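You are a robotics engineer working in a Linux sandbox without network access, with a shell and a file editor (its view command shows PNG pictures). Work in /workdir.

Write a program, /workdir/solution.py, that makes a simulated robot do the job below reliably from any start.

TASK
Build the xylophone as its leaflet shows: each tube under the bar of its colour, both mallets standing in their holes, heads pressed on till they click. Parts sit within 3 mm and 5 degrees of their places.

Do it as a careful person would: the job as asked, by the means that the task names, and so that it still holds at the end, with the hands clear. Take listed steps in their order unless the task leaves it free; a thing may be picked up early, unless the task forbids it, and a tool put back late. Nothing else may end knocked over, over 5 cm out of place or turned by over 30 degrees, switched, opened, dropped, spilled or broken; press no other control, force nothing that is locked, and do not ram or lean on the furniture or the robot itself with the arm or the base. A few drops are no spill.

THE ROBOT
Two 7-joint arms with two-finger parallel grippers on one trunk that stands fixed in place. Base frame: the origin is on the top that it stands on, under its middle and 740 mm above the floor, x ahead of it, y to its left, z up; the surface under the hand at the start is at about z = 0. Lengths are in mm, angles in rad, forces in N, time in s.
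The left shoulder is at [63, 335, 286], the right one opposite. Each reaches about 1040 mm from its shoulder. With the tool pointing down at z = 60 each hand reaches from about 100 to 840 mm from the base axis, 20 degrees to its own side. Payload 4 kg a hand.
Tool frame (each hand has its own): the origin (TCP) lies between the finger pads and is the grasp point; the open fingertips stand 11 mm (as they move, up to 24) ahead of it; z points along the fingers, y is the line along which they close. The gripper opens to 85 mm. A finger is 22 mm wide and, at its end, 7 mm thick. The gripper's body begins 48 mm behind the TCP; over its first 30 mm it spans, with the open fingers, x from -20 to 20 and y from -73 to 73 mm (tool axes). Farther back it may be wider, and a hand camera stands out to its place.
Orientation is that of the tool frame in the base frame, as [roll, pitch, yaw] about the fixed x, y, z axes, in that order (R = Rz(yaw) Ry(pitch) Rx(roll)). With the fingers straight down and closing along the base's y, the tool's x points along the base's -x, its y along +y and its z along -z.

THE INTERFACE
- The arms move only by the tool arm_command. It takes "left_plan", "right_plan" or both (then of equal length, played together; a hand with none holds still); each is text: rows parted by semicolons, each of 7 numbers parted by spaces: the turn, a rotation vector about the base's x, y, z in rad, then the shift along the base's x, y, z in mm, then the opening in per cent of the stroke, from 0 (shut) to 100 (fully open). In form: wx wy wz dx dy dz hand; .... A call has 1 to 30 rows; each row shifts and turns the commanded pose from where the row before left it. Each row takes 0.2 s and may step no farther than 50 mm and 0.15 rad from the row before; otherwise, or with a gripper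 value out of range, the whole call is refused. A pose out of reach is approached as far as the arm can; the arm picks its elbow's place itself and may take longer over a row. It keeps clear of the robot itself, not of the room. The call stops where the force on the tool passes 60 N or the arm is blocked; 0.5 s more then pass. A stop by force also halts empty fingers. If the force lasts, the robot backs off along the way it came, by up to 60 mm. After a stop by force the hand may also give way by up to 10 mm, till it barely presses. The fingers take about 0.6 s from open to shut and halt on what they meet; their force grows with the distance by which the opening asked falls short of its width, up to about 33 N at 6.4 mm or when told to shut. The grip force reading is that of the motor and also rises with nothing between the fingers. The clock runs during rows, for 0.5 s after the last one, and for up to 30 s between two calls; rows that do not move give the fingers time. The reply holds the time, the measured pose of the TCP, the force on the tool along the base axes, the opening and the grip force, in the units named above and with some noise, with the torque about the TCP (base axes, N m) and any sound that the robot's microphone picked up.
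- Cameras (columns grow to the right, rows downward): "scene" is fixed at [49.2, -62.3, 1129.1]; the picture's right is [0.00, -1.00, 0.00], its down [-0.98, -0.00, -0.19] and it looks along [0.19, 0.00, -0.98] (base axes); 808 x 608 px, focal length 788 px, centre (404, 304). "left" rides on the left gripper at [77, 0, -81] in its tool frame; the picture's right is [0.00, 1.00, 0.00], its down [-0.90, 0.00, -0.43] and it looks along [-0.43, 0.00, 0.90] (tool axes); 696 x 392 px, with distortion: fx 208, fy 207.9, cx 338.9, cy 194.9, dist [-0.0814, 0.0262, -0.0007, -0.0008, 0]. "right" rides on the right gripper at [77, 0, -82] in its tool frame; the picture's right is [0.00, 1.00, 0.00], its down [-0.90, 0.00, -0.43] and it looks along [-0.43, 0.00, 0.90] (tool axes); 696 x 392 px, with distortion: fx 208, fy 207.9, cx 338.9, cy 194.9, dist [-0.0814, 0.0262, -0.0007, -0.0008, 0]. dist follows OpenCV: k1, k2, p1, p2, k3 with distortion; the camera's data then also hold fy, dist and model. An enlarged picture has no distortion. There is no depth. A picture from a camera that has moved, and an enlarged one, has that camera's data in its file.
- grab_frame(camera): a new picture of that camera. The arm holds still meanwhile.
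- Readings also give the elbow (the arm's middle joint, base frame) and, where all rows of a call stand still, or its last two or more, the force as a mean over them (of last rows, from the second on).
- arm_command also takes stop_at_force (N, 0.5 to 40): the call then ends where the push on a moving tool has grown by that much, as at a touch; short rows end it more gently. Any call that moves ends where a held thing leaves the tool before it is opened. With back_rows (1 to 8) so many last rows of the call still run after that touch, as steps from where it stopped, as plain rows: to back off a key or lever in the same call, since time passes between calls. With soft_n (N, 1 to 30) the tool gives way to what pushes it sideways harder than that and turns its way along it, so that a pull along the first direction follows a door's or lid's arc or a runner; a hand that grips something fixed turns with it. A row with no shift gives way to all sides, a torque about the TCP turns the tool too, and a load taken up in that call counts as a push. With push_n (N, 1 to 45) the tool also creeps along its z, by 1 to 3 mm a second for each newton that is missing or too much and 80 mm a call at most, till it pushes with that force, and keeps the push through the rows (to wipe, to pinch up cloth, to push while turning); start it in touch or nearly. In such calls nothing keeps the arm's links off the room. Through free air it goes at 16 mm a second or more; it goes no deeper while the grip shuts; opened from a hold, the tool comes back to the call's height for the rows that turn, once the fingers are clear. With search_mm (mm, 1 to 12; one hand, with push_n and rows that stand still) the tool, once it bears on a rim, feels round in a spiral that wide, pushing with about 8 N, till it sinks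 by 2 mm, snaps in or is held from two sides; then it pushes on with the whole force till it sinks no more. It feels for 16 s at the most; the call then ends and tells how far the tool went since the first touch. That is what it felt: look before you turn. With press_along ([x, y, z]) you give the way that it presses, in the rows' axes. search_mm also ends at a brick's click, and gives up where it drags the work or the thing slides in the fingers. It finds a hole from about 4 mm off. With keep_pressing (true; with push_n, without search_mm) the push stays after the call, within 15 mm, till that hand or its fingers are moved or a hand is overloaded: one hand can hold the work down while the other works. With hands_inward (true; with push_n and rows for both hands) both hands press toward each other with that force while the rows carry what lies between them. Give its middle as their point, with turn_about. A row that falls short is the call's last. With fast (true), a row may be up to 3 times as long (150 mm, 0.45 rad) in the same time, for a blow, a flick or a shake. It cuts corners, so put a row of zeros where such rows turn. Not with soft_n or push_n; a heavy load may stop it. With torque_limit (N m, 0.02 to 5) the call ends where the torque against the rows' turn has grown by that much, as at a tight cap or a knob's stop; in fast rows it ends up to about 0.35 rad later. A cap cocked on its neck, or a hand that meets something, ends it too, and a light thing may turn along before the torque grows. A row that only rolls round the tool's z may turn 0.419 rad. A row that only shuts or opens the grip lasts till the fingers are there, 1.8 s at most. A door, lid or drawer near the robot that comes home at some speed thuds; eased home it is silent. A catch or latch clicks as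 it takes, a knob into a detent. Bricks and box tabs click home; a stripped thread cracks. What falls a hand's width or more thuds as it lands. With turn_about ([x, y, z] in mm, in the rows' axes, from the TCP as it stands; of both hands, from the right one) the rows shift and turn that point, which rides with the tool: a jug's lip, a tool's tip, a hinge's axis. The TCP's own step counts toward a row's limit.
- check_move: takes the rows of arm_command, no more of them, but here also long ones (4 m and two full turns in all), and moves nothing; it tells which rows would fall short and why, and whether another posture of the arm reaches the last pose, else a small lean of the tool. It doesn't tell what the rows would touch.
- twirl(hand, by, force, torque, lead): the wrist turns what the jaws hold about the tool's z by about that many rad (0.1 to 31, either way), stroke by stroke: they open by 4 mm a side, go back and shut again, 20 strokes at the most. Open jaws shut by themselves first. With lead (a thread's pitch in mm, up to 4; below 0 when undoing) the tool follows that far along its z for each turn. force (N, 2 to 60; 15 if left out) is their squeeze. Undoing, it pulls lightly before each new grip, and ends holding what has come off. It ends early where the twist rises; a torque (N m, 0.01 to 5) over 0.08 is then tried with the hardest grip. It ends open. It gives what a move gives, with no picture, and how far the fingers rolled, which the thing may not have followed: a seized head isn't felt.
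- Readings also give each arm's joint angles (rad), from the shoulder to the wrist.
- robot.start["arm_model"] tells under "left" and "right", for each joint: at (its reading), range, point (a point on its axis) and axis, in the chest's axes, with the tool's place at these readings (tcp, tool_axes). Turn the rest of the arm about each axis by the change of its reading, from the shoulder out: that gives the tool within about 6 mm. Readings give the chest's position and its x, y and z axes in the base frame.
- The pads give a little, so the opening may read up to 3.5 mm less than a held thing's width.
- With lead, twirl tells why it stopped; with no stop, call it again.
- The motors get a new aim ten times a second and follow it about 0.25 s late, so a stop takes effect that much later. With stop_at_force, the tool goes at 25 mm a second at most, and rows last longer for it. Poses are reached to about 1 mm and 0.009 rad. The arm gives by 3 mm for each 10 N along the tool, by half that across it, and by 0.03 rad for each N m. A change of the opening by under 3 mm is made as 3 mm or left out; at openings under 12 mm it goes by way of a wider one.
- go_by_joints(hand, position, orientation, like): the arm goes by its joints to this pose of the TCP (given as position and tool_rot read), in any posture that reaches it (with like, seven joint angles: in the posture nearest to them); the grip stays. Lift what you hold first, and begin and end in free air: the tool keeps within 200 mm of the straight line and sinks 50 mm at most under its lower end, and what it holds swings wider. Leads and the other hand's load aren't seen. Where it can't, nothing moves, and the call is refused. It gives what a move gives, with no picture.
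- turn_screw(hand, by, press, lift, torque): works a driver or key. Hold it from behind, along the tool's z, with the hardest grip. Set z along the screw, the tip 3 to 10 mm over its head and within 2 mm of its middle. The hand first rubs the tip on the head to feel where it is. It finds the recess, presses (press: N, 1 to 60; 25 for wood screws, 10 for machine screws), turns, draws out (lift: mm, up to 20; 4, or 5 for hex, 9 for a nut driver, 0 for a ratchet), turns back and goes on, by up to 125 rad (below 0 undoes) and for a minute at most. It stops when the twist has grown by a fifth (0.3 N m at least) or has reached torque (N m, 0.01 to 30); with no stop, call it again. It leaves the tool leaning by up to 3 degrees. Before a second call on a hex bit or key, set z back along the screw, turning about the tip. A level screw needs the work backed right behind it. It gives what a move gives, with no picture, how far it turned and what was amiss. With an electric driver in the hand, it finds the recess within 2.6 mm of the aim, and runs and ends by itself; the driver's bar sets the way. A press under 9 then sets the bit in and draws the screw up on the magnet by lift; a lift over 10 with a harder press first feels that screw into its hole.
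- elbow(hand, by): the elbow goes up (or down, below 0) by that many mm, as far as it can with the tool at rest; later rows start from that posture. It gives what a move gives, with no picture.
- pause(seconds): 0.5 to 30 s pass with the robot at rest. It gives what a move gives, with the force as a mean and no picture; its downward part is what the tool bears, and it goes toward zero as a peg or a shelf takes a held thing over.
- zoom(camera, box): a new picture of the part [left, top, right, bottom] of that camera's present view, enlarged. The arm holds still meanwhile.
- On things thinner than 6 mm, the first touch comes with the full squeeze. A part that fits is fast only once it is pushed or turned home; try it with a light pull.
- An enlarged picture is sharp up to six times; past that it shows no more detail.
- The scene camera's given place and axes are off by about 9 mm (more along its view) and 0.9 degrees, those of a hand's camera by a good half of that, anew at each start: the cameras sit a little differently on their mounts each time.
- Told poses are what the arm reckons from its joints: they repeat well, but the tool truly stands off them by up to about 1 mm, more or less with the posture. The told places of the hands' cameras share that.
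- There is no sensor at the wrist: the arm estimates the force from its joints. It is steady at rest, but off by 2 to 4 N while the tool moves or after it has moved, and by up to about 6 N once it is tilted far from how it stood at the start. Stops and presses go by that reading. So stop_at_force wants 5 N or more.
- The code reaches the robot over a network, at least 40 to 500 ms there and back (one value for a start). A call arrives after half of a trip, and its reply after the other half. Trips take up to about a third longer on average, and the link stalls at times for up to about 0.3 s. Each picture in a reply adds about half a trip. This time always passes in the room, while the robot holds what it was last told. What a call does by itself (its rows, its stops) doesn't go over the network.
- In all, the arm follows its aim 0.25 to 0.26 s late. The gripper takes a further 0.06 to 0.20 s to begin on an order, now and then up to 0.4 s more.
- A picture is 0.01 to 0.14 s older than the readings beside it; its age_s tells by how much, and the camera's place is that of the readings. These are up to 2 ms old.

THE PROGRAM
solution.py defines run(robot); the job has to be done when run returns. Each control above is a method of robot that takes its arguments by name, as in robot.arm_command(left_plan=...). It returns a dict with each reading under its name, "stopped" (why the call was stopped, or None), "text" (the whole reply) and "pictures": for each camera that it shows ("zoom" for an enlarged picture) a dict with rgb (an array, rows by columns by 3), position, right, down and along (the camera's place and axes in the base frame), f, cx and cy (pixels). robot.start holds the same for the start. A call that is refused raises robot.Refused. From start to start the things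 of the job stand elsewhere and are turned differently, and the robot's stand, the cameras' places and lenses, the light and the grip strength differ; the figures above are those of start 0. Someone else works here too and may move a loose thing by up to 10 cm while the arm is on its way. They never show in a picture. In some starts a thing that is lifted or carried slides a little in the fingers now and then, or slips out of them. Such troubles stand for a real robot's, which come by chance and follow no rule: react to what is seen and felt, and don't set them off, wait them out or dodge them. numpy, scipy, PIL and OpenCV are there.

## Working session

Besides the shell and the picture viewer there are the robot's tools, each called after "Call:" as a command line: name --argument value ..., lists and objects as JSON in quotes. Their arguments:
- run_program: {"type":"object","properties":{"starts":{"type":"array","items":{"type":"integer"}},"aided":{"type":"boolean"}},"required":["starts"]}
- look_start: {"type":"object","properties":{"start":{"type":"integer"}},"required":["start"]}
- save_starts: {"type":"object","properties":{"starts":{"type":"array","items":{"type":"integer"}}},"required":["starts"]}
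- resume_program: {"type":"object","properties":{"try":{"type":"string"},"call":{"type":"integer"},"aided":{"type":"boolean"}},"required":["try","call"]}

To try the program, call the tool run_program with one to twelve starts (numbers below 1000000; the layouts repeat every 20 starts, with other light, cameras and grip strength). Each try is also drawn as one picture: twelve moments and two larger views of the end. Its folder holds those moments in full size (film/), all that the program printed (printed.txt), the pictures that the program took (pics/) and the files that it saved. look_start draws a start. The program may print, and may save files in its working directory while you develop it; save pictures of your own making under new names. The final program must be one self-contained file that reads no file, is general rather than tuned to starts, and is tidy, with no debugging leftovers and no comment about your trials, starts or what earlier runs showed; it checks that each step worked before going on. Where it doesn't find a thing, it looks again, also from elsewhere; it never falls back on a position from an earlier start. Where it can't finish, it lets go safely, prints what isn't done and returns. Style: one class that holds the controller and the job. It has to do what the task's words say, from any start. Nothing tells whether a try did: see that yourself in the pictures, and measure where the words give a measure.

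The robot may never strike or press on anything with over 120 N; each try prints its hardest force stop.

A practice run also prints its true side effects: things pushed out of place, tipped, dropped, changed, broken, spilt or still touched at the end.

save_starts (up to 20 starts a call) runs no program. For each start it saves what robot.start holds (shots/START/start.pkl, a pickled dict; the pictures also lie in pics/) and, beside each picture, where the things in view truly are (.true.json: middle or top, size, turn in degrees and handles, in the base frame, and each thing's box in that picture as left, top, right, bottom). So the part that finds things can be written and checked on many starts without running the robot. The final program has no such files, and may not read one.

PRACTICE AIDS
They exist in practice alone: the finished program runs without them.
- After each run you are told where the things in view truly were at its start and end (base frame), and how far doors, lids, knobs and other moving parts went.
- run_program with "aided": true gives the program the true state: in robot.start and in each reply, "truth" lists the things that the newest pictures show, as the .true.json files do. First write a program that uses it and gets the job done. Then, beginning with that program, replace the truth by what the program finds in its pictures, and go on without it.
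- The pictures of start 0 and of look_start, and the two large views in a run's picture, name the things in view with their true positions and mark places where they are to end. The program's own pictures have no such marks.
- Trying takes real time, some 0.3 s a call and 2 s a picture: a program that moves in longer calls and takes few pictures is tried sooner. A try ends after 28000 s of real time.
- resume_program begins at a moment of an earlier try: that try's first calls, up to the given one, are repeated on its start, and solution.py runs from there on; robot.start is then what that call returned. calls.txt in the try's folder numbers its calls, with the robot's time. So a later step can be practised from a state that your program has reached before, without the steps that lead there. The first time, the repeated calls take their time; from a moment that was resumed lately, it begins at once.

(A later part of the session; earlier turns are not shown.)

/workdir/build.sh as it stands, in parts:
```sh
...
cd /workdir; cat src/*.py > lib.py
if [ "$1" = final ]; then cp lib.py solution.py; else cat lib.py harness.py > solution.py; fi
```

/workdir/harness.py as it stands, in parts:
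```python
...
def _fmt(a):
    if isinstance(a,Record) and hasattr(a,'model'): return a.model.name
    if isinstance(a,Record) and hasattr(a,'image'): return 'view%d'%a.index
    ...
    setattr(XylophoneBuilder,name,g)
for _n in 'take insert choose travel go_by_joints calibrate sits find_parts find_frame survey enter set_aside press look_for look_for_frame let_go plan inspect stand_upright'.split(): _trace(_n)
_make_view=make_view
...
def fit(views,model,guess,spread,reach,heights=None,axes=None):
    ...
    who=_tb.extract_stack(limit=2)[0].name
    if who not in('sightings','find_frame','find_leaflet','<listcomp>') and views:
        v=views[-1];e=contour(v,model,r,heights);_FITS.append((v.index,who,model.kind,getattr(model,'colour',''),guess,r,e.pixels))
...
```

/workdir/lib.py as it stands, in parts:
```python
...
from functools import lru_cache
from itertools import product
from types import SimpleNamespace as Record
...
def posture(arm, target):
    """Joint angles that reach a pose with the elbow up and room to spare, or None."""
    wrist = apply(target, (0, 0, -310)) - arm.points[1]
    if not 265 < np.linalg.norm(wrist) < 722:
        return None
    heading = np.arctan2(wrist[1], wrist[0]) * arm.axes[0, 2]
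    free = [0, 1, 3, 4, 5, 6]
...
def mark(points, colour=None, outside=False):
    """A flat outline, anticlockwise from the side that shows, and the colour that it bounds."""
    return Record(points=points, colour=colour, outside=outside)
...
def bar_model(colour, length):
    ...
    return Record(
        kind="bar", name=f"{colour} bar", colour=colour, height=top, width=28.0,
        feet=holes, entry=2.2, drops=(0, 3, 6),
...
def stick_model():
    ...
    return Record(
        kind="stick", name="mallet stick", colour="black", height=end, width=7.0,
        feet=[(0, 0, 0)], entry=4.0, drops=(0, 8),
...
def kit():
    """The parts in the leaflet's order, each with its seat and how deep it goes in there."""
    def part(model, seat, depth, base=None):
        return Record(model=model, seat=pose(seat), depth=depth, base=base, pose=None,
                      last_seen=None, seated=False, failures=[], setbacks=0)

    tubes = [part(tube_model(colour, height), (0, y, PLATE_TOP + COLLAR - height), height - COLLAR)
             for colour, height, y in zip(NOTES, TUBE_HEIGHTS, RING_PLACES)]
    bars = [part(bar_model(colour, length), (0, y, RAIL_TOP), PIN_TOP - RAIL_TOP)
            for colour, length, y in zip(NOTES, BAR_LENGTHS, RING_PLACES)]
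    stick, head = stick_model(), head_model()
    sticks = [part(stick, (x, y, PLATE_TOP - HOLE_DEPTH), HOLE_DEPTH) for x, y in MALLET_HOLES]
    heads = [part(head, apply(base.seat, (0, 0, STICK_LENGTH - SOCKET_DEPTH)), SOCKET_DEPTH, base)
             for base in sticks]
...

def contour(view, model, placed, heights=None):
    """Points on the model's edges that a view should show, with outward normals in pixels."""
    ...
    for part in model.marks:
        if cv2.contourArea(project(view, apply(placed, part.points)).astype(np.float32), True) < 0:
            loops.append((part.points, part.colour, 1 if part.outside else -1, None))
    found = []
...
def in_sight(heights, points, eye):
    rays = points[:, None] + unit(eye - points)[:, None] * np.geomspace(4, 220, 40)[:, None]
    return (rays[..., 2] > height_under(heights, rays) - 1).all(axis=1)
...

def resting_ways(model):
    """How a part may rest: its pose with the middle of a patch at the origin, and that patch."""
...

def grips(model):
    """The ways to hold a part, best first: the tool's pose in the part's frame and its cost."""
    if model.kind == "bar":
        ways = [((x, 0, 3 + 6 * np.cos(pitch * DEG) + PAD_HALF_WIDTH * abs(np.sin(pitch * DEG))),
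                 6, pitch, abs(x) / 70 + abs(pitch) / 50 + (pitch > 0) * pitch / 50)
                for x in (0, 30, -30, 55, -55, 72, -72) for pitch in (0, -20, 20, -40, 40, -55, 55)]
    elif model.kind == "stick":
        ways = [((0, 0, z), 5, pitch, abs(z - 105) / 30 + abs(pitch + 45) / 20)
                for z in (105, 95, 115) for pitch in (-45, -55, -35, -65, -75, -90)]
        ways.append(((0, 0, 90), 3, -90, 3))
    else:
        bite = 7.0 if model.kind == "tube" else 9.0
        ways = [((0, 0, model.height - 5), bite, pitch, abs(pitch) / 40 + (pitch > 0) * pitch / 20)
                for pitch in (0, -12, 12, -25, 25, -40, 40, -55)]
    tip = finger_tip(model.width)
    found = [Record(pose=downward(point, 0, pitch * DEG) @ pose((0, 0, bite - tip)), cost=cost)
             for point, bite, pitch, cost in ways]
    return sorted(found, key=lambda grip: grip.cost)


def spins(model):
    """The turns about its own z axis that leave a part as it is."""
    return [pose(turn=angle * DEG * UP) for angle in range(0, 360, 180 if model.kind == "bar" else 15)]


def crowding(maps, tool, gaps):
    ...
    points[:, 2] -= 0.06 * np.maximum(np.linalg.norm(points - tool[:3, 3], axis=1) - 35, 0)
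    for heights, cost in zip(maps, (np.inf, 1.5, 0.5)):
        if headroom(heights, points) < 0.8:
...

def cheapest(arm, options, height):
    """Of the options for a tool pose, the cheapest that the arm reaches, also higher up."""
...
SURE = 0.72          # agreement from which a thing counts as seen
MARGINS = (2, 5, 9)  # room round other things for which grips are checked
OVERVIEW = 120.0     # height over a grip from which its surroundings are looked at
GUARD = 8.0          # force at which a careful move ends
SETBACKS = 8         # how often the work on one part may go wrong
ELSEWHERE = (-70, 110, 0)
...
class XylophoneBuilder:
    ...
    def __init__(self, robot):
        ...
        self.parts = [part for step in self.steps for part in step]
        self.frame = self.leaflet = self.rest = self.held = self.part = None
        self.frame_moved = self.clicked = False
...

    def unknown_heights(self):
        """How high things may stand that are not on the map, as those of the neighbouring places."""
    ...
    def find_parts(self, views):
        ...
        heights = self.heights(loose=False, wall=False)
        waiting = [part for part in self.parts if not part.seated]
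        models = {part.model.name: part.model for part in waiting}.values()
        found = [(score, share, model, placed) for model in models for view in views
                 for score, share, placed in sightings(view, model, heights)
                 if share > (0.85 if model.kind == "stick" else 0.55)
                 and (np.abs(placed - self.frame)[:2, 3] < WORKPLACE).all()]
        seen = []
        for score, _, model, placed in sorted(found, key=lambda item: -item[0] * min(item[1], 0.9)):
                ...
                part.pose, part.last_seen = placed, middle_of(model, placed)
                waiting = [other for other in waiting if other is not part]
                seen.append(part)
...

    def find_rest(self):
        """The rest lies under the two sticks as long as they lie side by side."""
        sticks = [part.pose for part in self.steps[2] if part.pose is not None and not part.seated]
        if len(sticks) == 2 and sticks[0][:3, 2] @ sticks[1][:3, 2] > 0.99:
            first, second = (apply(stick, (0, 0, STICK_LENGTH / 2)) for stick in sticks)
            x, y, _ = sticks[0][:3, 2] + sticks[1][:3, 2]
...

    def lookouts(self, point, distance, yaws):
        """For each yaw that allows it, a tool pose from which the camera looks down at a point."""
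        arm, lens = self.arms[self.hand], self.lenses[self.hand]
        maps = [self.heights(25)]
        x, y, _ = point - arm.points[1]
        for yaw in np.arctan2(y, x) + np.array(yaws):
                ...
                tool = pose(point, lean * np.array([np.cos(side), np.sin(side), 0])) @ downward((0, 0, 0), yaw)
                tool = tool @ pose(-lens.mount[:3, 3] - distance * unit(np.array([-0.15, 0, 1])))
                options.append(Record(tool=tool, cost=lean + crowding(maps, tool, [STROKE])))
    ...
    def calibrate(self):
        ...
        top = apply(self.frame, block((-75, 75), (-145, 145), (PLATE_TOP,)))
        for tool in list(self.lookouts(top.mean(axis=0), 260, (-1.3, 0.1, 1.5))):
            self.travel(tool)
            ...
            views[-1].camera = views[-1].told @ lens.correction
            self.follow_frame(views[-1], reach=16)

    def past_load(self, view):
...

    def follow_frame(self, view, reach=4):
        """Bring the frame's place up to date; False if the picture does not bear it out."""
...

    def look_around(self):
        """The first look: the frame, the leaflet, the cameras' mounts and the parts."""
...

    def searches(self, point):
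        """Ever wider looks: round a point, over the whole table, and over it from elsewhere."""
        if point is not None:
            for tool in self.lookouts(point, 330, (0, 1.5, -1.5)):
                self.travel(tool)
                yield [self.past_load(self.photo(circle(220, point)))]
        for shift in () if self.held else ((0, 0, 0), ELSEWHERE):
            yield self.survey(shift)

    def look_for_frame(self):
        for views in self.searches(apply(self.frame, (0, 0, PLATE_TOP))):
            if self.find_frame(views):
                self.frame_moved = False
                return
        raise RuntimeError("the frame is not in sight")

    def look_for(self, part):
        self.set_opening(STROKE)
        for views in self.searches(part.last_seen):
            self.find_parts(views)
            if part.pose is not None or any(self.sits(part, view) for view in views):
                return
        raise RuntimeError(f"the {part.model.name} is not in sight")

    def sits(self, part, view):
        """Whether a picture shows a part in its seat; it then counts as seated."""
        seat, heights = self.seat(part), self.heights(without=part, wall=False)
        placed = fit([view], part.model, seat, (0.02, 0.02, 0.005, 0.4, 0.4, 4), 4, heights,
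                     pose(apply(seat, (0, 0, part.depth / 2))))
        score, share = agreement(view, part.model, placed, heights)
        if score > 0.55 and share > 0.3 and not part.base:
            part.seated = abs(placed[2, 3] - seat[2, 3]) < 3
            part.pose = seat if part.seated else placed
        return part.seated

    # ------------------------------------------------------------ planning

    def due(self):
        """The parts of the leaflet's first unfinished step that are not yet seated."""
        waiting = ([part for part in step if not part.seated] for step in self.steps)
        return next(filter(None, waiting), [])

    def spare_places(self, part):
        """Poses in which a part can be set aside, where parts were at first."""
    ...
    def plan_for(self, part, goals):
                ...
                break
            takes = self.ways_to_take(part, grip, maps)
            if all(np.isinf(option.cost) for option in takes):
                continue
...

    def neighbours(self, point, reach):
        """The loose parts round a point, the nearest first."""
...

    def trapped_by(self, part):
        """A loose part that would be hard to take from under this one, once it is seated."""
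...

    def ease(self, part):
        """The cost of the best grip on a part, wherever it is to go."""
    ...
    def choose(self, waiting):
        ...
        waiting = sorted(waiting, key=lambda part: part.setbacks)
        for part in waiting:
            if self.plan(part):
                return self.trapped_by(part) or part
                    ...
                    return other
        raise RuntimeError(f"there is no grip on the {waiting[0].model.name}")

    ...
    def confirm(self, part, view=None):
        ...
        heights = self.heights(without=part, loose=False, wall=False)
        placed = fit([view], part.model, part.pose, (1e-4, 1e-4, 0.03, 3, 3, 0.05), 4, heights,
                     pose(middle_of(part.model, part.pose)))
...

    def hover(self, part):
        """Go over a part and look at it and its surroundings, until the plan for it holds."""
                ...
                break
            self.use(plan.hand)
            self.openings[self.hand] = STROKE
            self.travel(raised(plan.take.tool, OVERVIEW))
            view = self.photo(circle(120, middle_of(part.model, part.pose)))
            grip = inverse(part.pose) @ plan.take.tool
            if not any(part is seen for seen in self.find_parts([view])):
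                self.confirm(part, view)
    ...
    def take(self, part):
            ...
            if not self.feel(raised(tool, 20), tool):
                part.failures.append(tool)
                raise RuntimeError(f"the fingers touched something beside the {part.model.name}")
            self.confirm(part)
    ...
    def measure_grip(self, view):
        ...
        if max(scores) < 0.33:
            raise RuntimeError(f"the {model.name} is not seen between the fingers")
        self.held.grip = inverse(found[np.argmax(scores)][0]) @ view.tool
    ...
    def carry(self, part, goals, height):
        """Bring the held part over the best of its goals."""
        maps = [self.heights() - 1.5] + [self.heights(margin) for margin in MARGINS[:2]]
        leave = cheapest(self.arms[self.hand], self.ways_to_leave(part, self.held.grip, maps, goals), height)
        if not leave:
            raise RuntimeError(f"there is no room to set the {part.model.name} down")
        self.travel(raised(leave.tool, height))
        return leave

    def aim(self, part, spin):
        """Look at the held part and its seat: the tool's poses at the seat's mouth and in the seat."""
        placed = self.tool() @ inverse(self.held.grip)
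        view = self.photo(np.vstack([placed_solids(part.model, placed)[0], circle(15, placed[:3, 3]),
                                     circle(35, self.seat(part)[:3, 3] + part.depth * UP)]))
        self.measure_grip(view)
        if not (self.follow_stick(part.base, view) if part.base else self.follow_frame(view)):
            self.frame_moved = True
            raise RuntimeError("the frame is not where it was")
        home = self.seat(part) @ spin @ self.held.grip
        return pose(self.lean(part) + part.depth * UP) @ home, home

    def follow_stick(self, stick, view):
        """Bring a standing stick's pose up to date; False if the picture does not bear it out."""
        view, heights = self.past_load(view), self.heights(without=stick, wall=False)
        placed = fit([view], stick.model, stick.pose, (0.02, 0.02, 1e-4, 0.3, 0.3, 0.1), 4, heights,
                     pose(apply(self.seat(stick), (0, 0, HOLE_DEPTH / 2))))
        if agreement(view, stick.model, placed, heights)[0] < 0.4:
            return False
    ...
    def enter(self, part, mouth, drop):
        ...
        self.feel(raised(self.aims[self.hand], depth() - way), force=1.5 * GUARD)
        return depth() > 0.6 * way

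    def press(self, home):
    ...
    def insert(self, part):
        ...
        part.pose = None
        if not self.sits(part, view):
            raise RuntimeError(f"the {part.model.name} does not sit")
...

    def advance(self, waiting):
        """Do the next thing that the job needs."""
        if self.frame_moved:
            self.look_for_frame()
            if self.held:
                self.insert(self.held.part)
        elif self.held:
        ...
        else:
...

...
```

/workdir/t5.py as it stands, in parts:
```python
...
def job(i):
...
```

```bash
cd /workdir && cat > p3.py <<'EOF'
from ed import *
# --- arm keep-out
sub(G,'''    if not 265 < np.linalg.norm(wrist) < 722:
        return None
''','''    from_other = apply(target, [(0, 0, -310), (0, 0, -150)])[:, :2] - arm.points[1, :2] * (1, -1)
    if not 265 < np.linalg.norm(wrist) < 722 or np.linalg.norm(from_other, axis=1).min() < 215:
        return None
''')
sub(G,'''"""Joint angles that reach a pose with the elbow up and room to spare, or None."""''','''"""Joint angles that reach a pose with the elbow up and clear of the other arm, or None."""''')
# --- grazing marks
sub(C,'''        if cv2.contourArea(project(view, apply(placed, part.points)).astype(np.float32), True) < 0:
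''','''        if facing(view, placed, part):
''')
sub(C,'''def contour(view, model''','''def facing(view, placed, flat):
    """Whether a mark is turned far enough toward the camera to show its colour."""
    return unit(view.camera[:3, 3] - apply(placed, flat.points.mean(axis=0))) @ placed[:3, 2] > 0.25


def contour(view, model''')
sub(M,'''"""A flat outline, anticlockwise from the side that shows, and the colour that it bounds."""''','''"""A level outline, anticlockwise from above, and the colour that it bounds."""''')
sub(H,'np.geomspace(4, 220, 40)','np.geomspace(4, 220, 64)')
sub(M,"last_seen=None, seated=False, failures=[], setbacks=0)","last_seen=None, seated=False, failures=[], setbacks=0)")
between(S,'def resting_ways(model):',None,'''def resting(model):
    """How a part is laid out: the pose that has a patch of it over the origin, and that patch."""
    def way(point, height, turn, colour, area, spread=LEVEL):
        return Record(pose=pose(height * UP, turn) @ pose(-np.array(point, float)), height=height,
                      colour=colour, area=area, spread=spread)

    if model.kind == "bar":
        return way((0, 0, BAR_THICKNESS), BAR_THICKNESS, (0, 0, 0), model.colour, (60, 400))
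    if model.kind == "stick":
        return way((0, 0, HANDLE_LENGTH / 2), 19, (0, 90 * DEG, 0), "black", (350, 1400))
    colour, least = ("dark", 80) if model.kind == "tube" else ("white", 200)
    return way((0, 0, model.height), model.height, (0, 0, 0), colour, (least, 900),
               (1e-4, 1e-4, 1e-4, 25, 25, 0.2))


def at_rest(model, placed):
    """Whether a part is as it was laid out, rather than as it may be after a fall."""
    usual = resting(model).pose
    slopes = np.arccos(np.clip([placed[2, 2], usual[2, 2]], -1, 1))
    heights = [middle_of(model, frame)[2] for frame in (placed, usual)]
    return np.ptp(slopes) < 0.05 and np.ptp(heights) < 3.5


def core(piece):
    """Points well inside a solid or a mark."""
    middle = piece.points.mean(axis=0)
    points = piece.points[::1 + len(piece.points) // 24]
    return np.vstack([middle + share * (points - middle) for share in (0.3, 0.55, 0.8)])


def fill(view, colour, points, weights=1.0):
    """How well a picture has a colour at a set of points, or at each of several sets."""
    pixels = project(view, points)
    return np.average(sample(likeness(view, colour), pixels), axis=-1,
                      weights=sample(view.free, pixels) * weights + 1e-3)


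def cover(view, model, placed, heights=None):
    """How well a part's main solid and its coloured marks are filled with their colours."""
    shown = [flat for flat in model.marks if flat.colour == model.colour and facing(view, placed, flat)]
    fills = []
    for piece in [model.solids[0], *shown]:
        points = apply(placed, core(piece))
        weights = 1.0 if heights is None else in_sight(heights, points, view.camera[:3, 3])
        fills.append(fill(view, piece.colour or model.colour, points, weights))
    return float(min(fills))


def support(views, model, placed, heights):
    """How well pictures bear out a part's edges and colours, and what share of it they can show."""
    scores, shares = np.transpose([agreement(view, model, placed, heights) for view in views])
    covers = np.array([cover(view, model, placed, heights) for view in views])
    return np.average(scores * np.minimum(1, covers / 0.65), weights=shares + 1e-6), shares.max()


def sightings(view, model, heights):
    """The poses at which a picture may show a part at rest, each with its support."""
    way, found = resting(model), []
    for middle in blobs(view, way.colour, way.area, way.height):
        if not in_sight(heights, middle[None], view.camera[:3, 3])[0]:
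            continue
        yaws = np.arange(0, 180, 7.5) * DEG if way.spread[2] > 0.01 else (0,)
        best = max((pose(middle * (1, 1, 0), yaw * UP) for yaw in yaws),
                   key=lambda option: cover(view, model, option @ way.pose))
        if cover(view, model, best @ way.pose) < 0.3:
            continue
        for turn in (0, np.pi) if model.kind == "stick" else (0,):
            placed = fit([view], model, best @ pose(turn=turn * UP) @ way.pose, way.spread, 10,
                         heights, pose(middle))
            found.append((*support([view], model, placed, heights), placed))
    return found


def crossings(views, colour, area):
    """The points at which the rays to patches of a colour in two pictures meet."""
    points = []
    for pair in combinations(views, 2):
        eyes = np.array([view.camera[:3, 3] for view in pair])
        for ends in product(*(blobs(view, colour, area, 40) for view in pair)):
            rays = unit(np.array(ends) - eyes)
            lengths = np.linalg.lstsq(rays.T * (1, -1), eyes[1] - eyes[0])[0]
            first, second = eyes + lengths[:, None] * rays
            point = (first + second) / 2
            if (np.linalg.norm(first - second) < 10 and -10 < point[2] < 160
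                    and all(np.linalg.norm(point - other) > 6 for other in points)):
                points.append(point)
    return points


def tumbles(views, model, heights):
    """The poses at which pictures from different places may show a part that has fallen."""
    body, upright, lying = model.solids[0], (0, 0, 0), (0, 90 * DEG, 0)
    if model.kind == "bar":
        ways = [(model.marks[0], (60, 500), upright), (body, (2000, 9000), (np.pi, 0, 0))]
    else:
        ways = [(body, (150, 3000), lying)] + [(body, (150, 3000), upright)] * (model.kind != "stick")
    turns = Rotation.from_euler("yz", list(product((0, 8, -8, 16, -16, 26, -26, 38, -38, 50, -50),
                                                   np.arange(0, 360, 7.5))), degrees=True)
    found = []
    for patch, area, attitude in ways:
        centre = patch.points.mean(axis=0)
        options = (turns * Rotation.from_rotvec(attitude)).as_matrix()
        offsets = (np.vstack([core(piece) for piece in model.solids[:1 + (model.kind == "tube")]])
                   - centre) @ options.transpose(0, 2, 1)
        for point in crossings(views, patch.colour or model.colour, area):
            fills = np.mean([fill(view, body.colour or model.colour, point + offsets) for view in views], axis=0)
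            fills *= (point[2] + offsets[..., 2] > height_under(heights, point + offsets) - 8).mean(axis=1) > 0.9
            tried = []
            for index in np.argsort(-fills)[:60]:
                if fills[index] < 0.4 or len(tried) == 4:
                    break
                placed = pose_from_axes(point, *options[index].T) @ pose(-centre)
                if not any(alike(placed, other, np.inf) for other in tried):
                    tried.append(placed)
                    for reach in (12, 4):
                        placed = fit(views, model, placed, (0.2, 0.2, 0.2, 8, 8, 8), reach, heights, pose(point))
                    found.append((*support(views, model, placed, heights), placed))
    return found


def on_table(model, placed):
    """A measured pose, set on the table if it all but touches it."""
    lowest = np.vstack(placed_solids(model, placed))[:, 2].min()
    return raised(placed, -lowest) if lowest < 3 else placed
''')
sub(G,"from itertools import product","from itertools import combinations, product")
between(P,'def grips(model):','def spins(model):','''def grips(model):
    """The ways to hold a part, best first: the tool's pose in the part's frame and its cost."""
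    if model.kind == "bar":
        ways = [((x, 0, 3 + 6 * np.cos(pitch * DEG) + PAD_HALF_WIDTH * abs(np.sin(pitch * DEG))), 6, pitch,
                 abs(x) / 70 + (abs(pitch) + max(pitch, 0)) / 50 + 1.5 * (pitch > 20))
                for x in (0, 30, -30, 55, -55, 72, -72) for pitch in (0, -20, 20, -40, 40, -55, 55)]
    elif model.kind == "stick":
        ways = [((0, 0, z), 5, pitch, abs(z - 105) / 30 + abs(pitch + 45) / 20)
                for z in (105, 95, 115) for pitch in (-45, -55, -35, -65, -75, -90)]
        ways += [((0, 0, 90), 2.5, -90, 3), ((0, 0, 60), 3.5, -90, 4)]
    else:
        bite = 7.0 if model.kind == "tube" else 9.0
        ways = [((0, 0, model.height - 5), bite, pitch, abs(pitch) / 40 + max(pitch, 0) / 20)
                for pitch in (0, -12, 12, -25, 25, -40, 40, -55)]
        ways.append(((0, 0, model.height - 8), 4, -55, 2))
    tip = finger_tip(model.width)
    found = [Record(pose=downward(point, 0, pitch * DEG) @ pose((0, 0, bite - tip)), cost=cost)
             for point, bite, pitch, cost in ways]
    if model.kind == "bar":
        overturn = pose(BAR_THICKNESS * UP, (np.pi, 0, 0))
        found += [Record(pose=overturn @ grip.pose, cost=grip.cost) for grip in found]
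    return sorted(found, key=lambda grip: grip.cost)


''')
sub(P,"        ways += [((0, 0, 90), 2.5, -90, 3), ((0, 0, 60), 3.5, -90, 4)]","        ways.append(((0, 0, 90), 2.5, -90, 3))")

# --- the job
sub(J,"SETBACKS = 8 ","AWKWARD = 5.0        # cost of a plan from which a change of grip is considered\nSETBACKS = 8 ")
sub(J,"self.held = self.part = None","self.held = self.part = self.trying = None")
sub(J,'''        waiting = [part for part in self.parts if not part.seated]
        models''','''        waiting = [part for part in self.parts if not part.seated
                   and (part.pose is None or at_rest(part.model, part.pose))]
        models''')
sub(J,'''                 if share > (0.85 if model.kind == "stick" else 0.55)
                 and (np.abs(placed - self.frame)[:2, 3] < WORKPLACE).all()]
''','''                 if share > (0.85 if model.kind == "stick" else 0.55) and self.within_bounds(placed)]
''')
sub(J,'''    def find_rest(self):''','''    def within_bounds(self, placed):
        return (np.abs(placed - self.frame)[:2, 3] < WORKPLACE).all()

    def find_fallen(self, part, views):
        """Take up the pose of a lost part if the pictures show it fallen over or lying on something."""
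        def new(placed):
            return all(np.linalg.norm(middle_of(part.model, placed) - middle_of(other.model, other.pose)) > 11
                       for other in self.parts if other is not part and other.pose is not None)

        found = [(score - 0.1 * (placed[2, 2] < -0.5), on_table(part.model, placed))
                 for score, share, placed in tumbles(views, part.model, self.heights(loose=False, wall=False))
                 if share > 0.5 and new(placed) and self.within_bounds(placed)]
        score, placed = max(found, key=lambda item: item[0], default=(0, None))
        if score > 0.55 and not at_rest(part.model, placed):
            part.pose, part.last_seen = placed, middle_of(part.model, placed)

    def find_rest(self):''')
sub(J,'''        sticks = [part.pose for part in self.steps[2] if part.pose is not None and not part.seated]
''','''        sticks = [part.pose for part in self.steps[2]
                  if part.pose is not None and at_rest(part.model, part.pose)]
''')
sub(J,'''    def lookouts(self, point, distance, yaws):''','''    def lookouts(self, point, distance, yaws, slant):''')
sub(J,"        maps = [self.heights(25)]\n","        maps = [np.maximum(self.heights(25), self.unknown_heights())]\n")
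sub(J,"unit(np.array([-0.15, 0, 1]))","unit(np.array([-slant, 0, 1]))")
sub(J,"260, (-1.3, 0.1, 1.5))):","260, (-1.3, 0.1, 1.5), 0.15)):")
sub(J,'''            self.follow_frame(views[-1], reach=16)
''','''            self.shift_frame(fit(views[-1:], FRAME, self.frame, (1e-4, 1e-4, 0.03, 16, 16, 0.1), 16))
''')
between(J,'    def follow_frame(','    def look_around(','''    def follow_frame(self, view):
        """The frame's pose in a picture, or None; the more of it shows, the more its known pose follows."""
        view, heights, model = self.past_load(view), self.heights(wall=False), self.assembly()
        frame = fit([view], model, self.frame, (1e-4, 1e-4, 0.001, 0.4, 0.4, 0.3), 4, heights)
        score, share = agreement(view, model, frame, heights)
        if score < 0.5:
            return None
        self.shift_frame(levelled(nudged(self.frame, share * difference(self.frame, frame))))
        return frame

''')
between(J,'    def searches(','    # ------------------------------------------------------------ planning','''    def searches(self, point):
        """Pictures from several sides of a point, and then of one spot after another round the frame."""
        spots = [self.frame[:3, 3] + (x, y, 0) for x in (-190, 130) for y in (-400, -135, 135, 400)]
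        if point is not None:
            spots = [point] + sorted(spots, key=lambda spot: np.linalg.norm(spot - point))
        for spot in spots:
            hands = [self.hand] + [hand for hand in HANDS if hand != self.hand and not self.held]
            tools = {hand: list(self.lookouts(hand, spot, 330, (0, 2, -2), 0.36)) for hand in hands}
            self.use(max(hands, key=lambda hand: len(tools[hand])))
            views = []
            for tool in tools[self.hand]:
                if self.attempt(self.travel, tool):
                    views.append(self.past_load(self.photo(circle(200, spot))))
            if views:
                yield views

    def look_for_frame(self):
        if not any(map(self.find_frame, self.searches(apply(self.frame, (0, 0, PLATE_TOP))))):
            raise RuntimeError("the frame is not in sight")
        self.frame_moved = False

    def look_for(self, part):
        self.set_opening(STROKE)
        for views in self.searches(part.last_seen):
            if self.sits(part, views):
                return
            self.find_parts(views)
            self.find_fallen(part, views)
            if part.pose is not None:
                return
        raise RuntimeError(f"the {part.model.name} is not in sight")

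    def sits(self, part, views):
        """Whether pictures show a part in its seat; it then counts as seated."""
        seat, heights = self.seat(part), self.heights(without=part, wall=False)
        placed = fit(views, part.model, seat, (0.02, 0.02, 0.005, 0.4, 0.4, 4), 4, heights,
                     pose(apply(seat, (0, 0, part.depth / 2))))
        score, share = support(views, part.model, placed, heights)
        if score > 0.55 and share > 0.3 and not part.base:
            part.seated = abs(placed[2, 3] - seat[2, 3]) < 3
            part.pose = seat if part.seated else placed if len(views) > 1 else None
        return part.seated

''')
sub(J,'''    def lookouts(self, point, distance, yaws, slant):''','''    def lookouts(self, hand, point, distance, yaws, slant):''')
sub(J,"        arm, lens = self.arms[self.hand], self.lenses[self.hand]\n        maps","        arm, lens = self.arms[hand], self.lenses[hand]\n        maps")
sub(J,"self.lookouts(top.mean(axis=0), 260","self.lookouts(self.hand, top.mean(axis=0), 260")
between(J,'    def spare_places(','    def neighbours(','''    def spare_places(self, part, on_end=False):
        """Poses in which a part can be set aside, where parts were at first."""
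        heights, places = self.heights(12, without=part), []
        for model, placed in self.places:
            middle = middle_of(model, placed) * (1, 1, 0)
            if part.model.kind in ("tube", "head"):
                x, y, _ = np.abs(apply(inverse(self.frame), middle))
                if x > 170 or y > 200:
                    places.append(pose(middle))
            elif model.kind == part.model.kind and (on_end or model.length >= part.model.length):
                places.append(placed)
        if on_end:
            places = [pose(part.model.length / 2 * UP) @ placed @ pose(turn=(0, side * 90 * DEG, 0))
                      for placed in places for side in (-1, 1)]
        body = skin([piece.points for piece in part.model.solids], 8)
        floor = 21 if part.model.kind == "stick" else 0
        return [placed for placed in places if height_under(heights, apply(placed, body)).max() <= floor]

    def ways_to_take(self, part, placed, grip, maps):
        options, width = [], part.model.width
        roll = 0.14 if at_rest(part.model, placed) else 0.55
        for spin in spins(part.model):
            tool = placed @ spin @ grip
            if tool[2, 2] < -0.45 and abs(tool[2, 1]) < roll:
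                room, gap = min((crowding(maps, tool, [width + extra, width]) + price, width + extra)
                                for extra, price in ((20, 0), (12, 0.3), (7, 0.9)))
                eye = apply(raised(tool, 30), self.lenses[self.hand].mount[:3, 3])
                hidden = not in_sight(maps[0], apply(tool, [(0, 0, finger_tip(width) - 12)]), eye)[0]
                options.append(Record(tool=tool, gap=gap, room=room, cost=room + 2.0 * hidden
                                      + 3 * max(abs(tool[2, 1]) - 0.14, 0) + mistrust(part, tool)))
        return options

    def ways_to_leave(self, part, grip, maps, goals):
        options, width = [], part.model.width
        for goal, spin in product(goals, spins(part.model)[::1 if len(goals) == 1 else 3]):
            tool = goal @ spin @ grip
            if tool[2, 2] < 0.05:
                drops = part.model.drops if alike(goal, self.seat(part), 1) else (0,)
                cost, drop = min((crowding(maps, raised(tool, drop), [width + 6, width]) + 0.12 * drop, drop)
                                 for drop in drops)
                options.append(Record(tool=tool, goal=goal, spin=spin, drop=drop, cost=cost + mistrust(part, tool)))
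        return options

    def plan_for(self, part, placed, goals, limit=np.inf):
        """The cheapest hand and grip that take a part from a pose and bring it to a goal, or None."""
        maps = [self.heights(margin, without=part) for margin in MARGINS]
        best = None
        for grip in grips(part.model):
            if grip.cost >= limit:
                break
            takes = self.ways_to_take(part, placed, grip.pose, maps)
            if all(np.isinf(option.cost) for option in takes):
                continue
            leaves = self.ways_to_leave(part, grip.pose, maps, goals)
            for hand in HANDS:
                take = self.lenses[hand].sure and cheapest(self.arms[hand], takes, OVERVIEW)
                leave = take and cheapest(self.arms[hand], leaves, part.depth + 60)
                if leave:
                    cost = (grip.cost + take.cost + leave.cost + (hand != self.hand)
                            + sum(failure.hand == hand for failure in part.failures))
                    if cost < limit:
                        best, limit = Record(hand=hand, take=take, leave=leave, cost=cost), cost
        return best

    def plan(self, part):
        """How to seat a part, or to set it aside if it is not due or gives a better grip then."""
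        due, seat = any(part is other for other in self.due()), self.seat(part)
        direct = self.plan_for(part, part.pose, [seat]) if due else None
        if direct and direct.cost < AWKWARD:
            return direct
        overturned = part.model.kind == "bar" and part.pose[2, 2] < -0.5
        places = [placed for placed in self.spare_places(part, on_end=overturned)
                  if not alike(placed, part.pose, 8, 1)]
        if due:
            places = [placed for placed in places
                      if self.plan_for(part, placed, [seat], direct.cost - 1.5 if direct else np.inf)]
        return places and self.plan_for(part, part.pose, places) or direct

''')
sub(J,"self.ways_to_take(part, grip, maps)\n                for arm","self.ways_to_take(part, part.pose, grip.pose, maps)\n                for arm")
sub(P,"def cheapest(arm",'''def mistrust(part, tool):
    """What a tool pose costs for being like those with which the work on a part went wrong."""
    return 2.5 * sum(alike(tool, failure.tool, 25) for failure in part.failures)


def cheapest(arm''')
sub(M,'''kind="bar", name=f"{colour} bar", colour=colour, height=top, width=28.0,''','''kind="bar", name=f"{colour} bar", colour=colour, length=length, width=28.0,''')
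sub(M,'''colour="black", height=end, width=7.0''','''colour="black", length=end, width=7.0''')
between(J,'''        placed = fit([view], part.model, part.pose, (1e-4, 1e-4, 0.03, 3, 3, 0.05)''','''    def hover(''','''        loose = 1e-4 if at_rest(part.model, part.pose) else 0.01
        placed = fit([view], part.model, part.pose, (loose, loose, 0.03, 3, 3, 0.05 + 40 * loose), 4, heights,
                     pose(middle_of(part.model, part.pose)))
        score, share = agreement(view, part.model, placed, heights)
        if score > 0.55:
            part.pose = on_table(part.model, placed)
        elif share > 0.1:
            part.pose = None
            raise RuntimeError(f"the {part.model.name} is not where it was")

''')
sub(J,'''            self.use(plan.hand)
            self.openings[self.hand] = STROKE
''','''            self.use(plan.hand)
            self.trying = Record(hand=self.hand, tool=plan.take.tool)
            self.openings[self.hand] = STROKE
''')
sub(J,"                part.failures.append(tool)\n","")
sub(J,'''        self.travel(raised(leave.tool, height))
''','''        self.trying = Record(hand=self.hand, tool=leave.tool)
        self.travel(raised(leave.tool, height))
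''')
between(J,'''        placed = self.tool() @ inverse(self.held.grip)
        view = self.photo(np.vstack([placed_solids''','''    def follow_stick(''','''        placed = self.tool() @ inverse(self.held.grip)
        body = circle(15, 40 * UP) if part.model.kind == "stick" else part.model.solids[0].points
        view = self.photo(np.vstack([apply(placed, body), circle(15, placed[:3, 3]),
                                     circle(35, self.seat(part)[:3, 3] + part.depth * UP)]))
        self.measure_grip(view)
        if part.base:
            frame = self.frame if self.follow_stick(part.base, view) else None
        else:
            frame = self.follow_frame(view)
        if frame is None:
            self.frame_moved = True
            raise RuntimeError("the frame is not where it was")
        home = frame @ part.seat @ spin @ self.held.grip
        return pose(self.lean(part) + part.depth * UP) @ home, home

''')
sub(J,'''        return depth() > 0.6 * way
''','''        if depth() < 0.6 * way or part.model.kind != "bar":
            return depth() > 0.6 * way
        grip = self.held.grip
        self.measure_grip(self.photo(placed_solids(part.model, self.tool() @ inverse(grip))[0]))
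        return alike(grip, self.held.grip, 6, 0.05)
''')
sub(J,"if not self.sits(part, view):","if not self.sits(part, [view]):")
between(J,'''    def advance(self, waiting):''','''    def put_down(''','''    def advance(self, waiting):
        """Do the next thing that the job needs."""
        self.trying = None
        lost = [part for part in self.parts if part.pose is None
                and (part.setbacks < 2 or any(part is other for other in waiting))]
        if self.frame_moved:
            self.look_for_frame()
            if self.held:
                self.insert(self.held.part)
        elif self.held:
            self.set_aside(self.held.part, self.spare_places(self.held.part))
        elif lost:
            self.part = lost[0]
            self.look_for(self.part)
        else:
            self.part = waiting[0]
            self.part = self.choose(waiting)
            goal = self.take(self.part).leave.goal
            if alike(goal, self.seat(self.part), 10):
                self.insert(self.part)
            else:
                self.part.setbacks += 1
                self.set_aside(self.part, [goal])

''')
sub(J,'''                self.part.setbacks += 1
        if self.held:''','''                self.part.setbacks += 1
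                if self.trying and self.part.pose is not None and not self.frame_moved:
                    self.part.failures.append(self.trying)
        if self.held:''')
sub('t5.py',"pl=j.plan(p);","pl=j.plan(p);pl.aside=not alike(pl.leave.goal,j.seat(p),10);")
sub('harness.py',"let_go plan inspect","let_go plan find_fallen inspect")
sub('harness.py',"if who not in('sightings',","if who not in('sightings','tumbles',")
EOF
python p3.py && ./build.sh && python -c "import solution" && rm -f log.txt; (python t5.py 0 1 2 3 4 5 6 7 8 9 > o1.txt & python t5.py 10 11 12 13 14 15 16 17 18 19 > o2.txt; wait; cat o1.txt o2.txt | cut -c1-260)
```

```text
0 bt l1.0 d4; gt l1.6 d9; yt l1.1 d4; ot l1.4 t12 d4; rt r2.2 d4; rb r3.0; ob r4.8 d6; yb l3.3 d6; gb l2.4 d6; bb l2.3 d6; bs r2.1; bs r1.0; wh r0.1; wh r0.0 27
1 bt l2.0 t25 d9; gt l1.8 d9; yt l1.3 d4; ot l3.2 t40 d15; rt l1.2 d4; ob l1.9; rb l2.7 t20 d6; yb l2.3 d6; gb l2.7 d6; bb l2.3 d6; bs r2.0; bs r1.0; wh r1.3 t12; wh r0.8 31
2 bt l0.5 d4; gt l2.0 d9; yt l1.1 d4; ot l1.0 d4; rt l2.0 t25 d9; wh l1.4 t12 ASIDE; rb l0.4 t20; ob l2.4 d6; yb l2.3 d6; gb l2.3 d6; bb l2.3 d6; bs r2.0; bs r1.0; wh r0.4 t12; wh r0.0 27
3 bt r1.6 d4; gt r3.0 t25 d15; yt r1.3 t12 d4; ot r1.8 t12 d4; rt r1.1 d4; ob r2.3 t20; rb r2.7 t20 d6; yb r2.5 d6; gb r2.4 d6; bb r2.3 d6; bs r2.8; bs r2.9; wh r0.0; wh r0.3 23
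4 bt l0.6 d4; gt l1.6 d9; yt l1.4 t12 d4; ot l1.3 d4; rt l1.1 d4; rb l0.4; ob r3.4 d6; yb l3.3 d6; gb l3.0 t20 d6; bb l2.7 t20 d6; bs r2.8; bs r1.9; wh r0.5 t12; wh r0.7 t12 26
5 bt l1.0 d4; gt l2.6 t25 d15; yt r2.0 d4; ot r1.0 d4; rt r0.5 d4; rb r0.9; ob r2.5 d6; yb l3.3 d6; gb l2.7 t20 d6; bb l2.3 d6; bs r2.3; bs r1.3; wh r0.2; wh r0.7 t25 28
6 bt l0.5 d4; gt l1.6 d9; yt l1.0 d4; ot r2.0 d4; rt r0.6 d4; rb r1.4; ob r3.6 d6; yb l4.1 d6; gb l2.3 d6; bb l2.4 d6; bs r2.2; bs r1.2; wh r0.1; wh r0.2 24
7 bt r1.9 t12 d4; gt r2.3 t12 d15; yt r2.9 t25 d15; ot r2.5 t25 d9; rt r0.5 d4; rb r0.8; ob r2.9 d6; yb l3.3 d6; gb l3.5 t20 d6; bb l3.1 t20 d6; bs r2.2; bs r1.1; wh r2.7 t40; wh r1.0 t40 33
8 bt r1.8 t12 d4; gt r3.2 t25 d15; yt r1.5 t12 d4; ot r1.3 d4; rt r0.6 d4; rb r1.1; ob r3.7 t20 d6; yb r2.5 d6; gb r2.5 d6; bb r2.5 d6; bs r1.0; bs r1.0; wh r0.0; wh r0.1 26
9 bt l1.5 t12 d4; gt l1.6 d9; yt r2.0 d4; ot r3.0 t40 d15; rt r0.6 d4; rb r0.1; ob r2.4 d6; yb l3.6 d6; gb l3.1 d6; bb l2.4 d6; bs r2.1; bs r1.5; wh r1.1 t40; wh r0.4 t12 29
10 bt l0.5 d4; gt l1.6 d9; yt l1.1 d4; ot l1.5 d4; rt r1.5 d4; rb l1.9; yb l0.9 t40; gb l3.6 d6; ob l4.5 t20 d6; bb l2.3 d6; bs r2.1; bs r1.1; wh r0.2; wh r0.1 29
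11 bt r1.7 d4; gt r2.0 d9; yt r1.6 t12 d4; ot r1.8 t12 d4; rt r0.8 d4; ob r3.2 t20; rb r2.7 d6; yb r2.6 d6; gb r2.5 d6; bb r2.4 d6; bs r1.4; bs r1.5; wh r0.2; wh r0.0 24
12 bt r1.5 d4; gt r2.4 t25 d15; yt r3.0 t25 d15; ot r1.8 t12 d4; rt r1.8 t25 d9; rb r0.9; ob r3.9 t20 d6; yb l3.3 d6; gb l2.3 d6; bb l2.3 d6; bs r2.2; bs r1.2; wh r0.8 t25; wh r0.0 28
13 bt r1.6 d4; gt r2.0 d9; yt r1.8 t12 d4; ot r1.0 d4; rt r0.5 d4; rb l1.0; ob l3.1 t20 d6; yb l2.4 d6; gb l2.7 t20 d6; bb l2.5 d6; bs r3.3; bs r2.3; wh r0.6 t25; wh r0.5 22
14 bt r2.6 t12 d4; gt r2.3 t12 d15; yt r2.8 t25 d15; ot r2.1 t12 d4; rt r2.8 t25 d15; ob r2.2; rb r4.7 t40 d6; yb r2.7 t20 d6; gb r2.7 t20 d6; bb r2.8 t20 d6; bs r1.1; bs r1.3; wh r0.1; wh r0.1 29
15 bt l1.4 d4; gt l1.6 d9; yt l2.0 t12 d4; ot r4.2 t40 d15; rt r0.5 d4; ob r1.1; rb r3.1 d6; yb l3.7 t20 d6; gb l2.7 t20 d6; bb l2.7 t20 d6; bs r2.2; bs r1.2; wh r0.8 t25; wh r0.9 t25 30
16 bt r1.8 t12 d4; gt r1.7 d9; yt r1.1 d4; ot r1.1 d4; rt r2.2 t40 d9; rb r1.4; ob l4.2 t20 ASIDE; ob r4.6 d6; yb r2.3 d6; gb r2.3 d6; bb r2.3 d6; bs r1.3; bs r1.6; wh r0.0; wh r3.3 t40 48
17 bt l0.7 d4; gt r4.2 t25 d15; yt r1.0 d4; ot r1.0 d4; rt r0.5 d4; rb l1.0; ob l3.1 t20 d6; yb l3.1 t20 d6; gb l2.3 d6; bb l2.5 d6; bs r2.1; bs r1.1; wh r0.9 t12; wh r0.0 26
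18 bt r1.7 d4; gt r2.0 d9; yt r1.5 t12 d4; ot r1.4 t12 d4; rt r1.0 d4; ob r1.3; rb r3.0 d6; yb r2.6 d6; gb r2.5 d6; bb r2.5 d6; bs r1.6; bs r1.5; wh r0.3; wh r0.5 28
19 bt l0.5 d4; gt l1.9 d9; yt l2.7 t25 d15; ot l1.1 d4; rt l0.5 d4; rb l0.5; yb l0.4; gb r3.4 d6; bb l3.3 d6; NONE there is no grip on the orange bar 27
```

```bash
cd /workdir && cat > t18.py <<'EOF'
from t5 import *
j=job(19)
for p in j.steps[0]: p.pose=j.seat(p);p.seated=True
p=j.steps[1][1];print(p.pose[:3,3],j.leaflet[:3,3],j.wall())
maps=[j.heights(m,without=p) for m in MARGINS]
print('ease',j.ease(p))
for g in grips(p.model):
    if g.pose[2,2]>0: continue
    T=j.ways_to_take(p,p.pose,g.pose,maps)
    if any(np.isfinite(t.cost) for t in T):
        L=j.ways_to_leave(p,g.pose,maps,[j.seat(p)])
        f=lambda O,h,z:(lambda o:o and round(o.cost,1))(cheapest(j.arms[h],O,z))
        print(g.pose[:3,3].round(),round(np.arcsin(g.pose[0,2])/DEG),round(g.cost,1),[(round(t.cost,1),t.gap) for t in T],[f(T,h,120) for h in HANDS],[round(l.cost,1) for l in L],[f(L,h,79) for h in HANDS])
EOF
python t18.py; grep -h "< choose orange bar" -A3 runs/014_start159/log.txt | grep "< plan" | cut -c1-260
```

```text
[494.  85.   0.] [508. -10.   0.] 711.0
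ease inf
 272.6   < plan {hand=left take={tool=<481.7 162.6 29.2|99 20> gap=48.00 room=0.00 cost=0.29} leave={tool=<456.8 52.8 123.1|0 20> goal=<378.7 52.7 94.0|0 57> drop=6 cost=2.24} cost=3.96 aside=False}
```

```bash
cd /workdir && cat > p4.py <<'EOF'
from ed import *
import re
sub(P,"zip(maps, (np.inf, 1.5, 0.5))","zip(maps, CROWDING_COSTS)")
sub(P,"def grips(model):",'''MARGINS = (0, 2, 5, 9)  # room round other things, and what a grip costs that leaves less
CROWDING_COSTS = (np.inf, 7.0, 1.5, 0.5)


def grips(model):''')
sub(J,"MARGINS = (2, 5, 9)  # room round other things for which grips are checked\n","")
s=open(J).read()
s=s.replace("maps = [self.heights(margin, without=part) for margin in MARGINS]","maps = self.maps(part)")
s=s.replace("maps = [self.heights() - 1.5] + [self.heights(margin) for margin in MARGINS[:2]]\n        leave = cheapest(self.arms[self.hand], self.ways_to_leave(part, self.held.grip, maps, goals), height)",
 "ways = self.ways_to_leave(part, self.held.grip, self.maps(part), goals)\n        leave = cheapest(self.arms[self.hand], ways, height)")
s=s.replace("part.model.name","part.name").replace("waiting[0].model.name","waiting[0].name")
s=s.replace("models = {part.name: part.model for part in waiting}.values()","models = {id(part.model): part.model for part in waiting}.values()")
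s=s.replace("any(part is other for other in self.due())","part in self.due()").replace("any(part is other for other in waiting)","part in waiting")
s=s.replace("not any(part is seen for seen in self.find_parts([view]))","part not in self.find_parts([view])")
s=s.replace("waiting = [other for other in waiting if other is not part]","waiting.remove(part)")
s=s.replace('f"the {model.name} is not seen','f"the {self.held.part.name} is not seen')
open(J,'w').write(s)
sub(J,"    def unknown_heights(self):",'''    def maps(self, part):
        """The height maps on which the grips on a part are checked, from tight to roomy."""
        return [self.heights(margin, without=part) - (0 if margin else 1) for margin in MARGINS]

    def unknown_heights(self):''')
between(J,"    def trapped_by(self","    def ease(",'''    def supposing(self, parts, placed, question):
        """The answer to a question if these parts were at a pose, or gone."""
        poses = [part.pose for part in parts]
        for part in parts:
            part.pose = placed
        answer = question()
        for part, before in zip(parts, poses):
            part.pose = before
        return answer

    def trapped_by(self, part):
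        """A loose part that would be hard to take from under this one, once it is seated."""
        seat = self.seat(part)
        for other in self.neighbours(seat[:3, 3], 220) if part.model.kind == "bar" else ():
            if other is not part:
                later = self.supposing([part], seat, lambda: self.ease(other))
                if later > 2.5 and later > self.ease(other) + 1 and self.plan(other):
                    return other
        return None

    def blocked_by(self, part):
        """The nearest loose part that can be taken, if this one has a roomy grip without its neighbours."""
        near = self.neighbours(middle_of(part.model, part.pose), 170)[1:]
        if not self.supposing(near, None, lambda: self.roomy(part)):
            return None
        return next(filter(self.roomy, near), None)

    def roomy(self, part):
        plan = self.plan(part)
        return bool(plan) and plan.cost < CROWDING_COSTS[1]

''')
between(J,"        for part in waiting:\n            if self.plan(part):","        raise RuntimeError(f\"there is no grip on the {waiting",'''        for part in filter(self.roomy, waiting):
            return self.trapped_by(part) or part
        for part in chain(filter(None, map(self.blocked_by, waiting)), filter(self.plan, waiting)):
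            return part
''')
sub(G,"from itertools import combinations","from itertools import chain, combinations")
s=open(M).read()
s=re.sub(r' name=f?"[^"]*",','',s)
s=s.replace('''    def part(model, seat, depth, base=None):
        return Record(model=model,''','''    def part(name, model, seat, depth, base=None):
        return Record(name=name, model=model,''')
s=s.replace('part(tube_model(','part(f"{colour} tube", tube_model(').replace('part(bar_model(','part(f"{colour} bar", bar_model(')
s=s.replace('''[part(stick, (x, y, PLATE_TOP - HOLE_DEPTH), HOLE_DEPTH) for x, y in MALLET_HOLES]''','''[part(f"{order} stick", stick, (x, y, PLATE_TOP - HOLE_DEPTH), HOLE_DEPTH)
              for order, (x, y) in zip(("first", "second"), MALLET_HOLES)]''')
s=s.replace('part(head, apply(','part(base.name.replace("stick", "head"), head,\n                  apply(')
open(M,'w').write(s)
sub('harness.py',"return a.model.name","return a.name")
sub('t5.py',"else j.frame@pose((130,0,0))","else j.frame@pose((155,0,0))")
EOF
python p4.py && ./build.sh && python -c "import solution" && rm -f log.txt; (python t5.py 0 2 3 7 10 14 > o1.txt & python t5.py 15 16 17 19 9 12 > o2.txt; wait; cat o1.txt o2.txt | cut -c1-260); grep -n "model.name" src/*.py
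```

```text
0 bt l1.0 d4; gt l1.6 d9; yt l1.1 d4; ot l1.4 t12 d4; rt r2.2 d4; rb r3.0; ob r4.8 d6; yb l3.3 d6; gb l2.4 d6; bb l2.3 d6; bs r2.1; bs r1.0; wh r0.1; wh r0.0 36
2 bt l0.5 d4; gt l2.0 d9; yt l1.1 d4; ot l1.0 d4; rt l2.0 t25 d9; wh l0.3 ASIDE; rb l0.4 t20; ob l2.4 d6; yb l2.3 d6; gb l2.3 d6; bb l2.3 d6; bs r2.0; bs r1.0; wh r0.4 t12; wh r0.3 t12 36
3 bt r1.6 d4; gt r3.0 t25 d15; yt r1.3 t12 d4; ot r1.8 t12 d4; rt r1.1 d4; ob r2.3 t20; rb r2.7 t20 d6; yb r2.5 d6; gb r2.4 d6; bb r2.3 d6; bs r2.8; bs r2.9; wh r0.0; wh r0.3 37
7 bt r1.9 t12 d4; gt r2.3 t12 d15; yt r2.9 t25 d15; ot r2.5 t25 d9; rt r0.5 d4; rb r0.8; ob r2.9 d6; yb l3.3 d6; gb l3.5 t20 d6; bb l3.1 t20 d6; bs r2.2; bs r1.1; wh r2.7 t40; wh r1.0 t40 43
10 bt l0.5 d4; gt l1.6 d9; yt l1.1 d4; ot l1.5 d4; rt r1.5 d4; rb l1.9; yb l0.9 t40; gb l3.6 d6; ob l4.5 t20 d6; bb l2.3 d6; bs r2.1; bs r1.1; wh r0.2; wh r0.1 40
14 bt r2.6 t12 d4; gt r2.3 t12 d15; yt r2.8 t25 d15; ot r2.1 t12 d4; rt r2.8 t25 d15; ob r2.2; rb r4.7 t40 d6; yb r2.7 t20 d6; gb r2.7 t20 d6; bb r2.8 t20 d6; bs r1.1; bs r1.3; wh r0.1; wh r0.1 43
15 bt l1.4 d4; gt l1.6 d9; yt l2.0 t12 d4; ot r4.2 t40 d15; rt r0.5 d4; ob r1.1; rb r3.1 d6; yb l3.7 t20 d6; gb l2.7 t20 d6; bb l2.7 t20 d6; bs r2.2; bs r1.2; wh r0.8 t25; wh r0.9 t25 35
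16 bt r1.8 t12 d4; gt r1.7 d9; yt r1.1 d4; ot r1.1 d4; rt r2.2 t40 d9; rb r1.4; ob l4.2 t20 ASIDE; ob r4.6 d6; yb r2.3 d6; gb r2.3 d6; bb r2.3 d6; bs r1.3; bs r1.6; wh r0.0; wh r3.3 t40 57
17 bt l0.7 d4; gt r4.2 t25 d15; yt r1.0 d4; ot r1.0 d4; rt r0.5 d4; rb l1.0; ob l3.1 t20 d6; yb l3.1 t20 d6; gb l2.3 d6; bb l2.5 d6; bs r2.1; bs r1.1; wh r0.9 t12; wh r0.0 35
19 bt l0.5 d4; gt l1.9 d9; yt l2.7 t25 d15; ot l1.1 d4; rt l0.5 d4; rb l0.5; ob l4.0 t20 d6; yb l2.6 d6; gb r3.4 d6; bb l3.3 d6; bs r2.5; bs r1.2; wh r0.0; wh r0.7 t25 32
9 bt l1.5 t12 d4; gt l1.6 d9; yt r2.0 d4; ot r3.0 t40 d15; rt r0.6 d4; rb r0.1; ob r2.4 d6; yb l3.6 d6; gb l3.1 d6; bb l2.4 d6; bs r2.1; bs r1.5; wh r1.1 t40; wh r0.4 t12 34
12 bt r1.5 d4; gt r2.4 t25 d15; yt r3.0 t25 d15; ot r1.8 t12 d4; rt r1.8 t25 d9; rb r0.9; ob r3.9 t20 d6; yb l3.3 d6; gb l2.3 d6; bb l2.3 d6; bs r2.2; bs r1.2; wh r0.8 t25; wh r0.0 37
```

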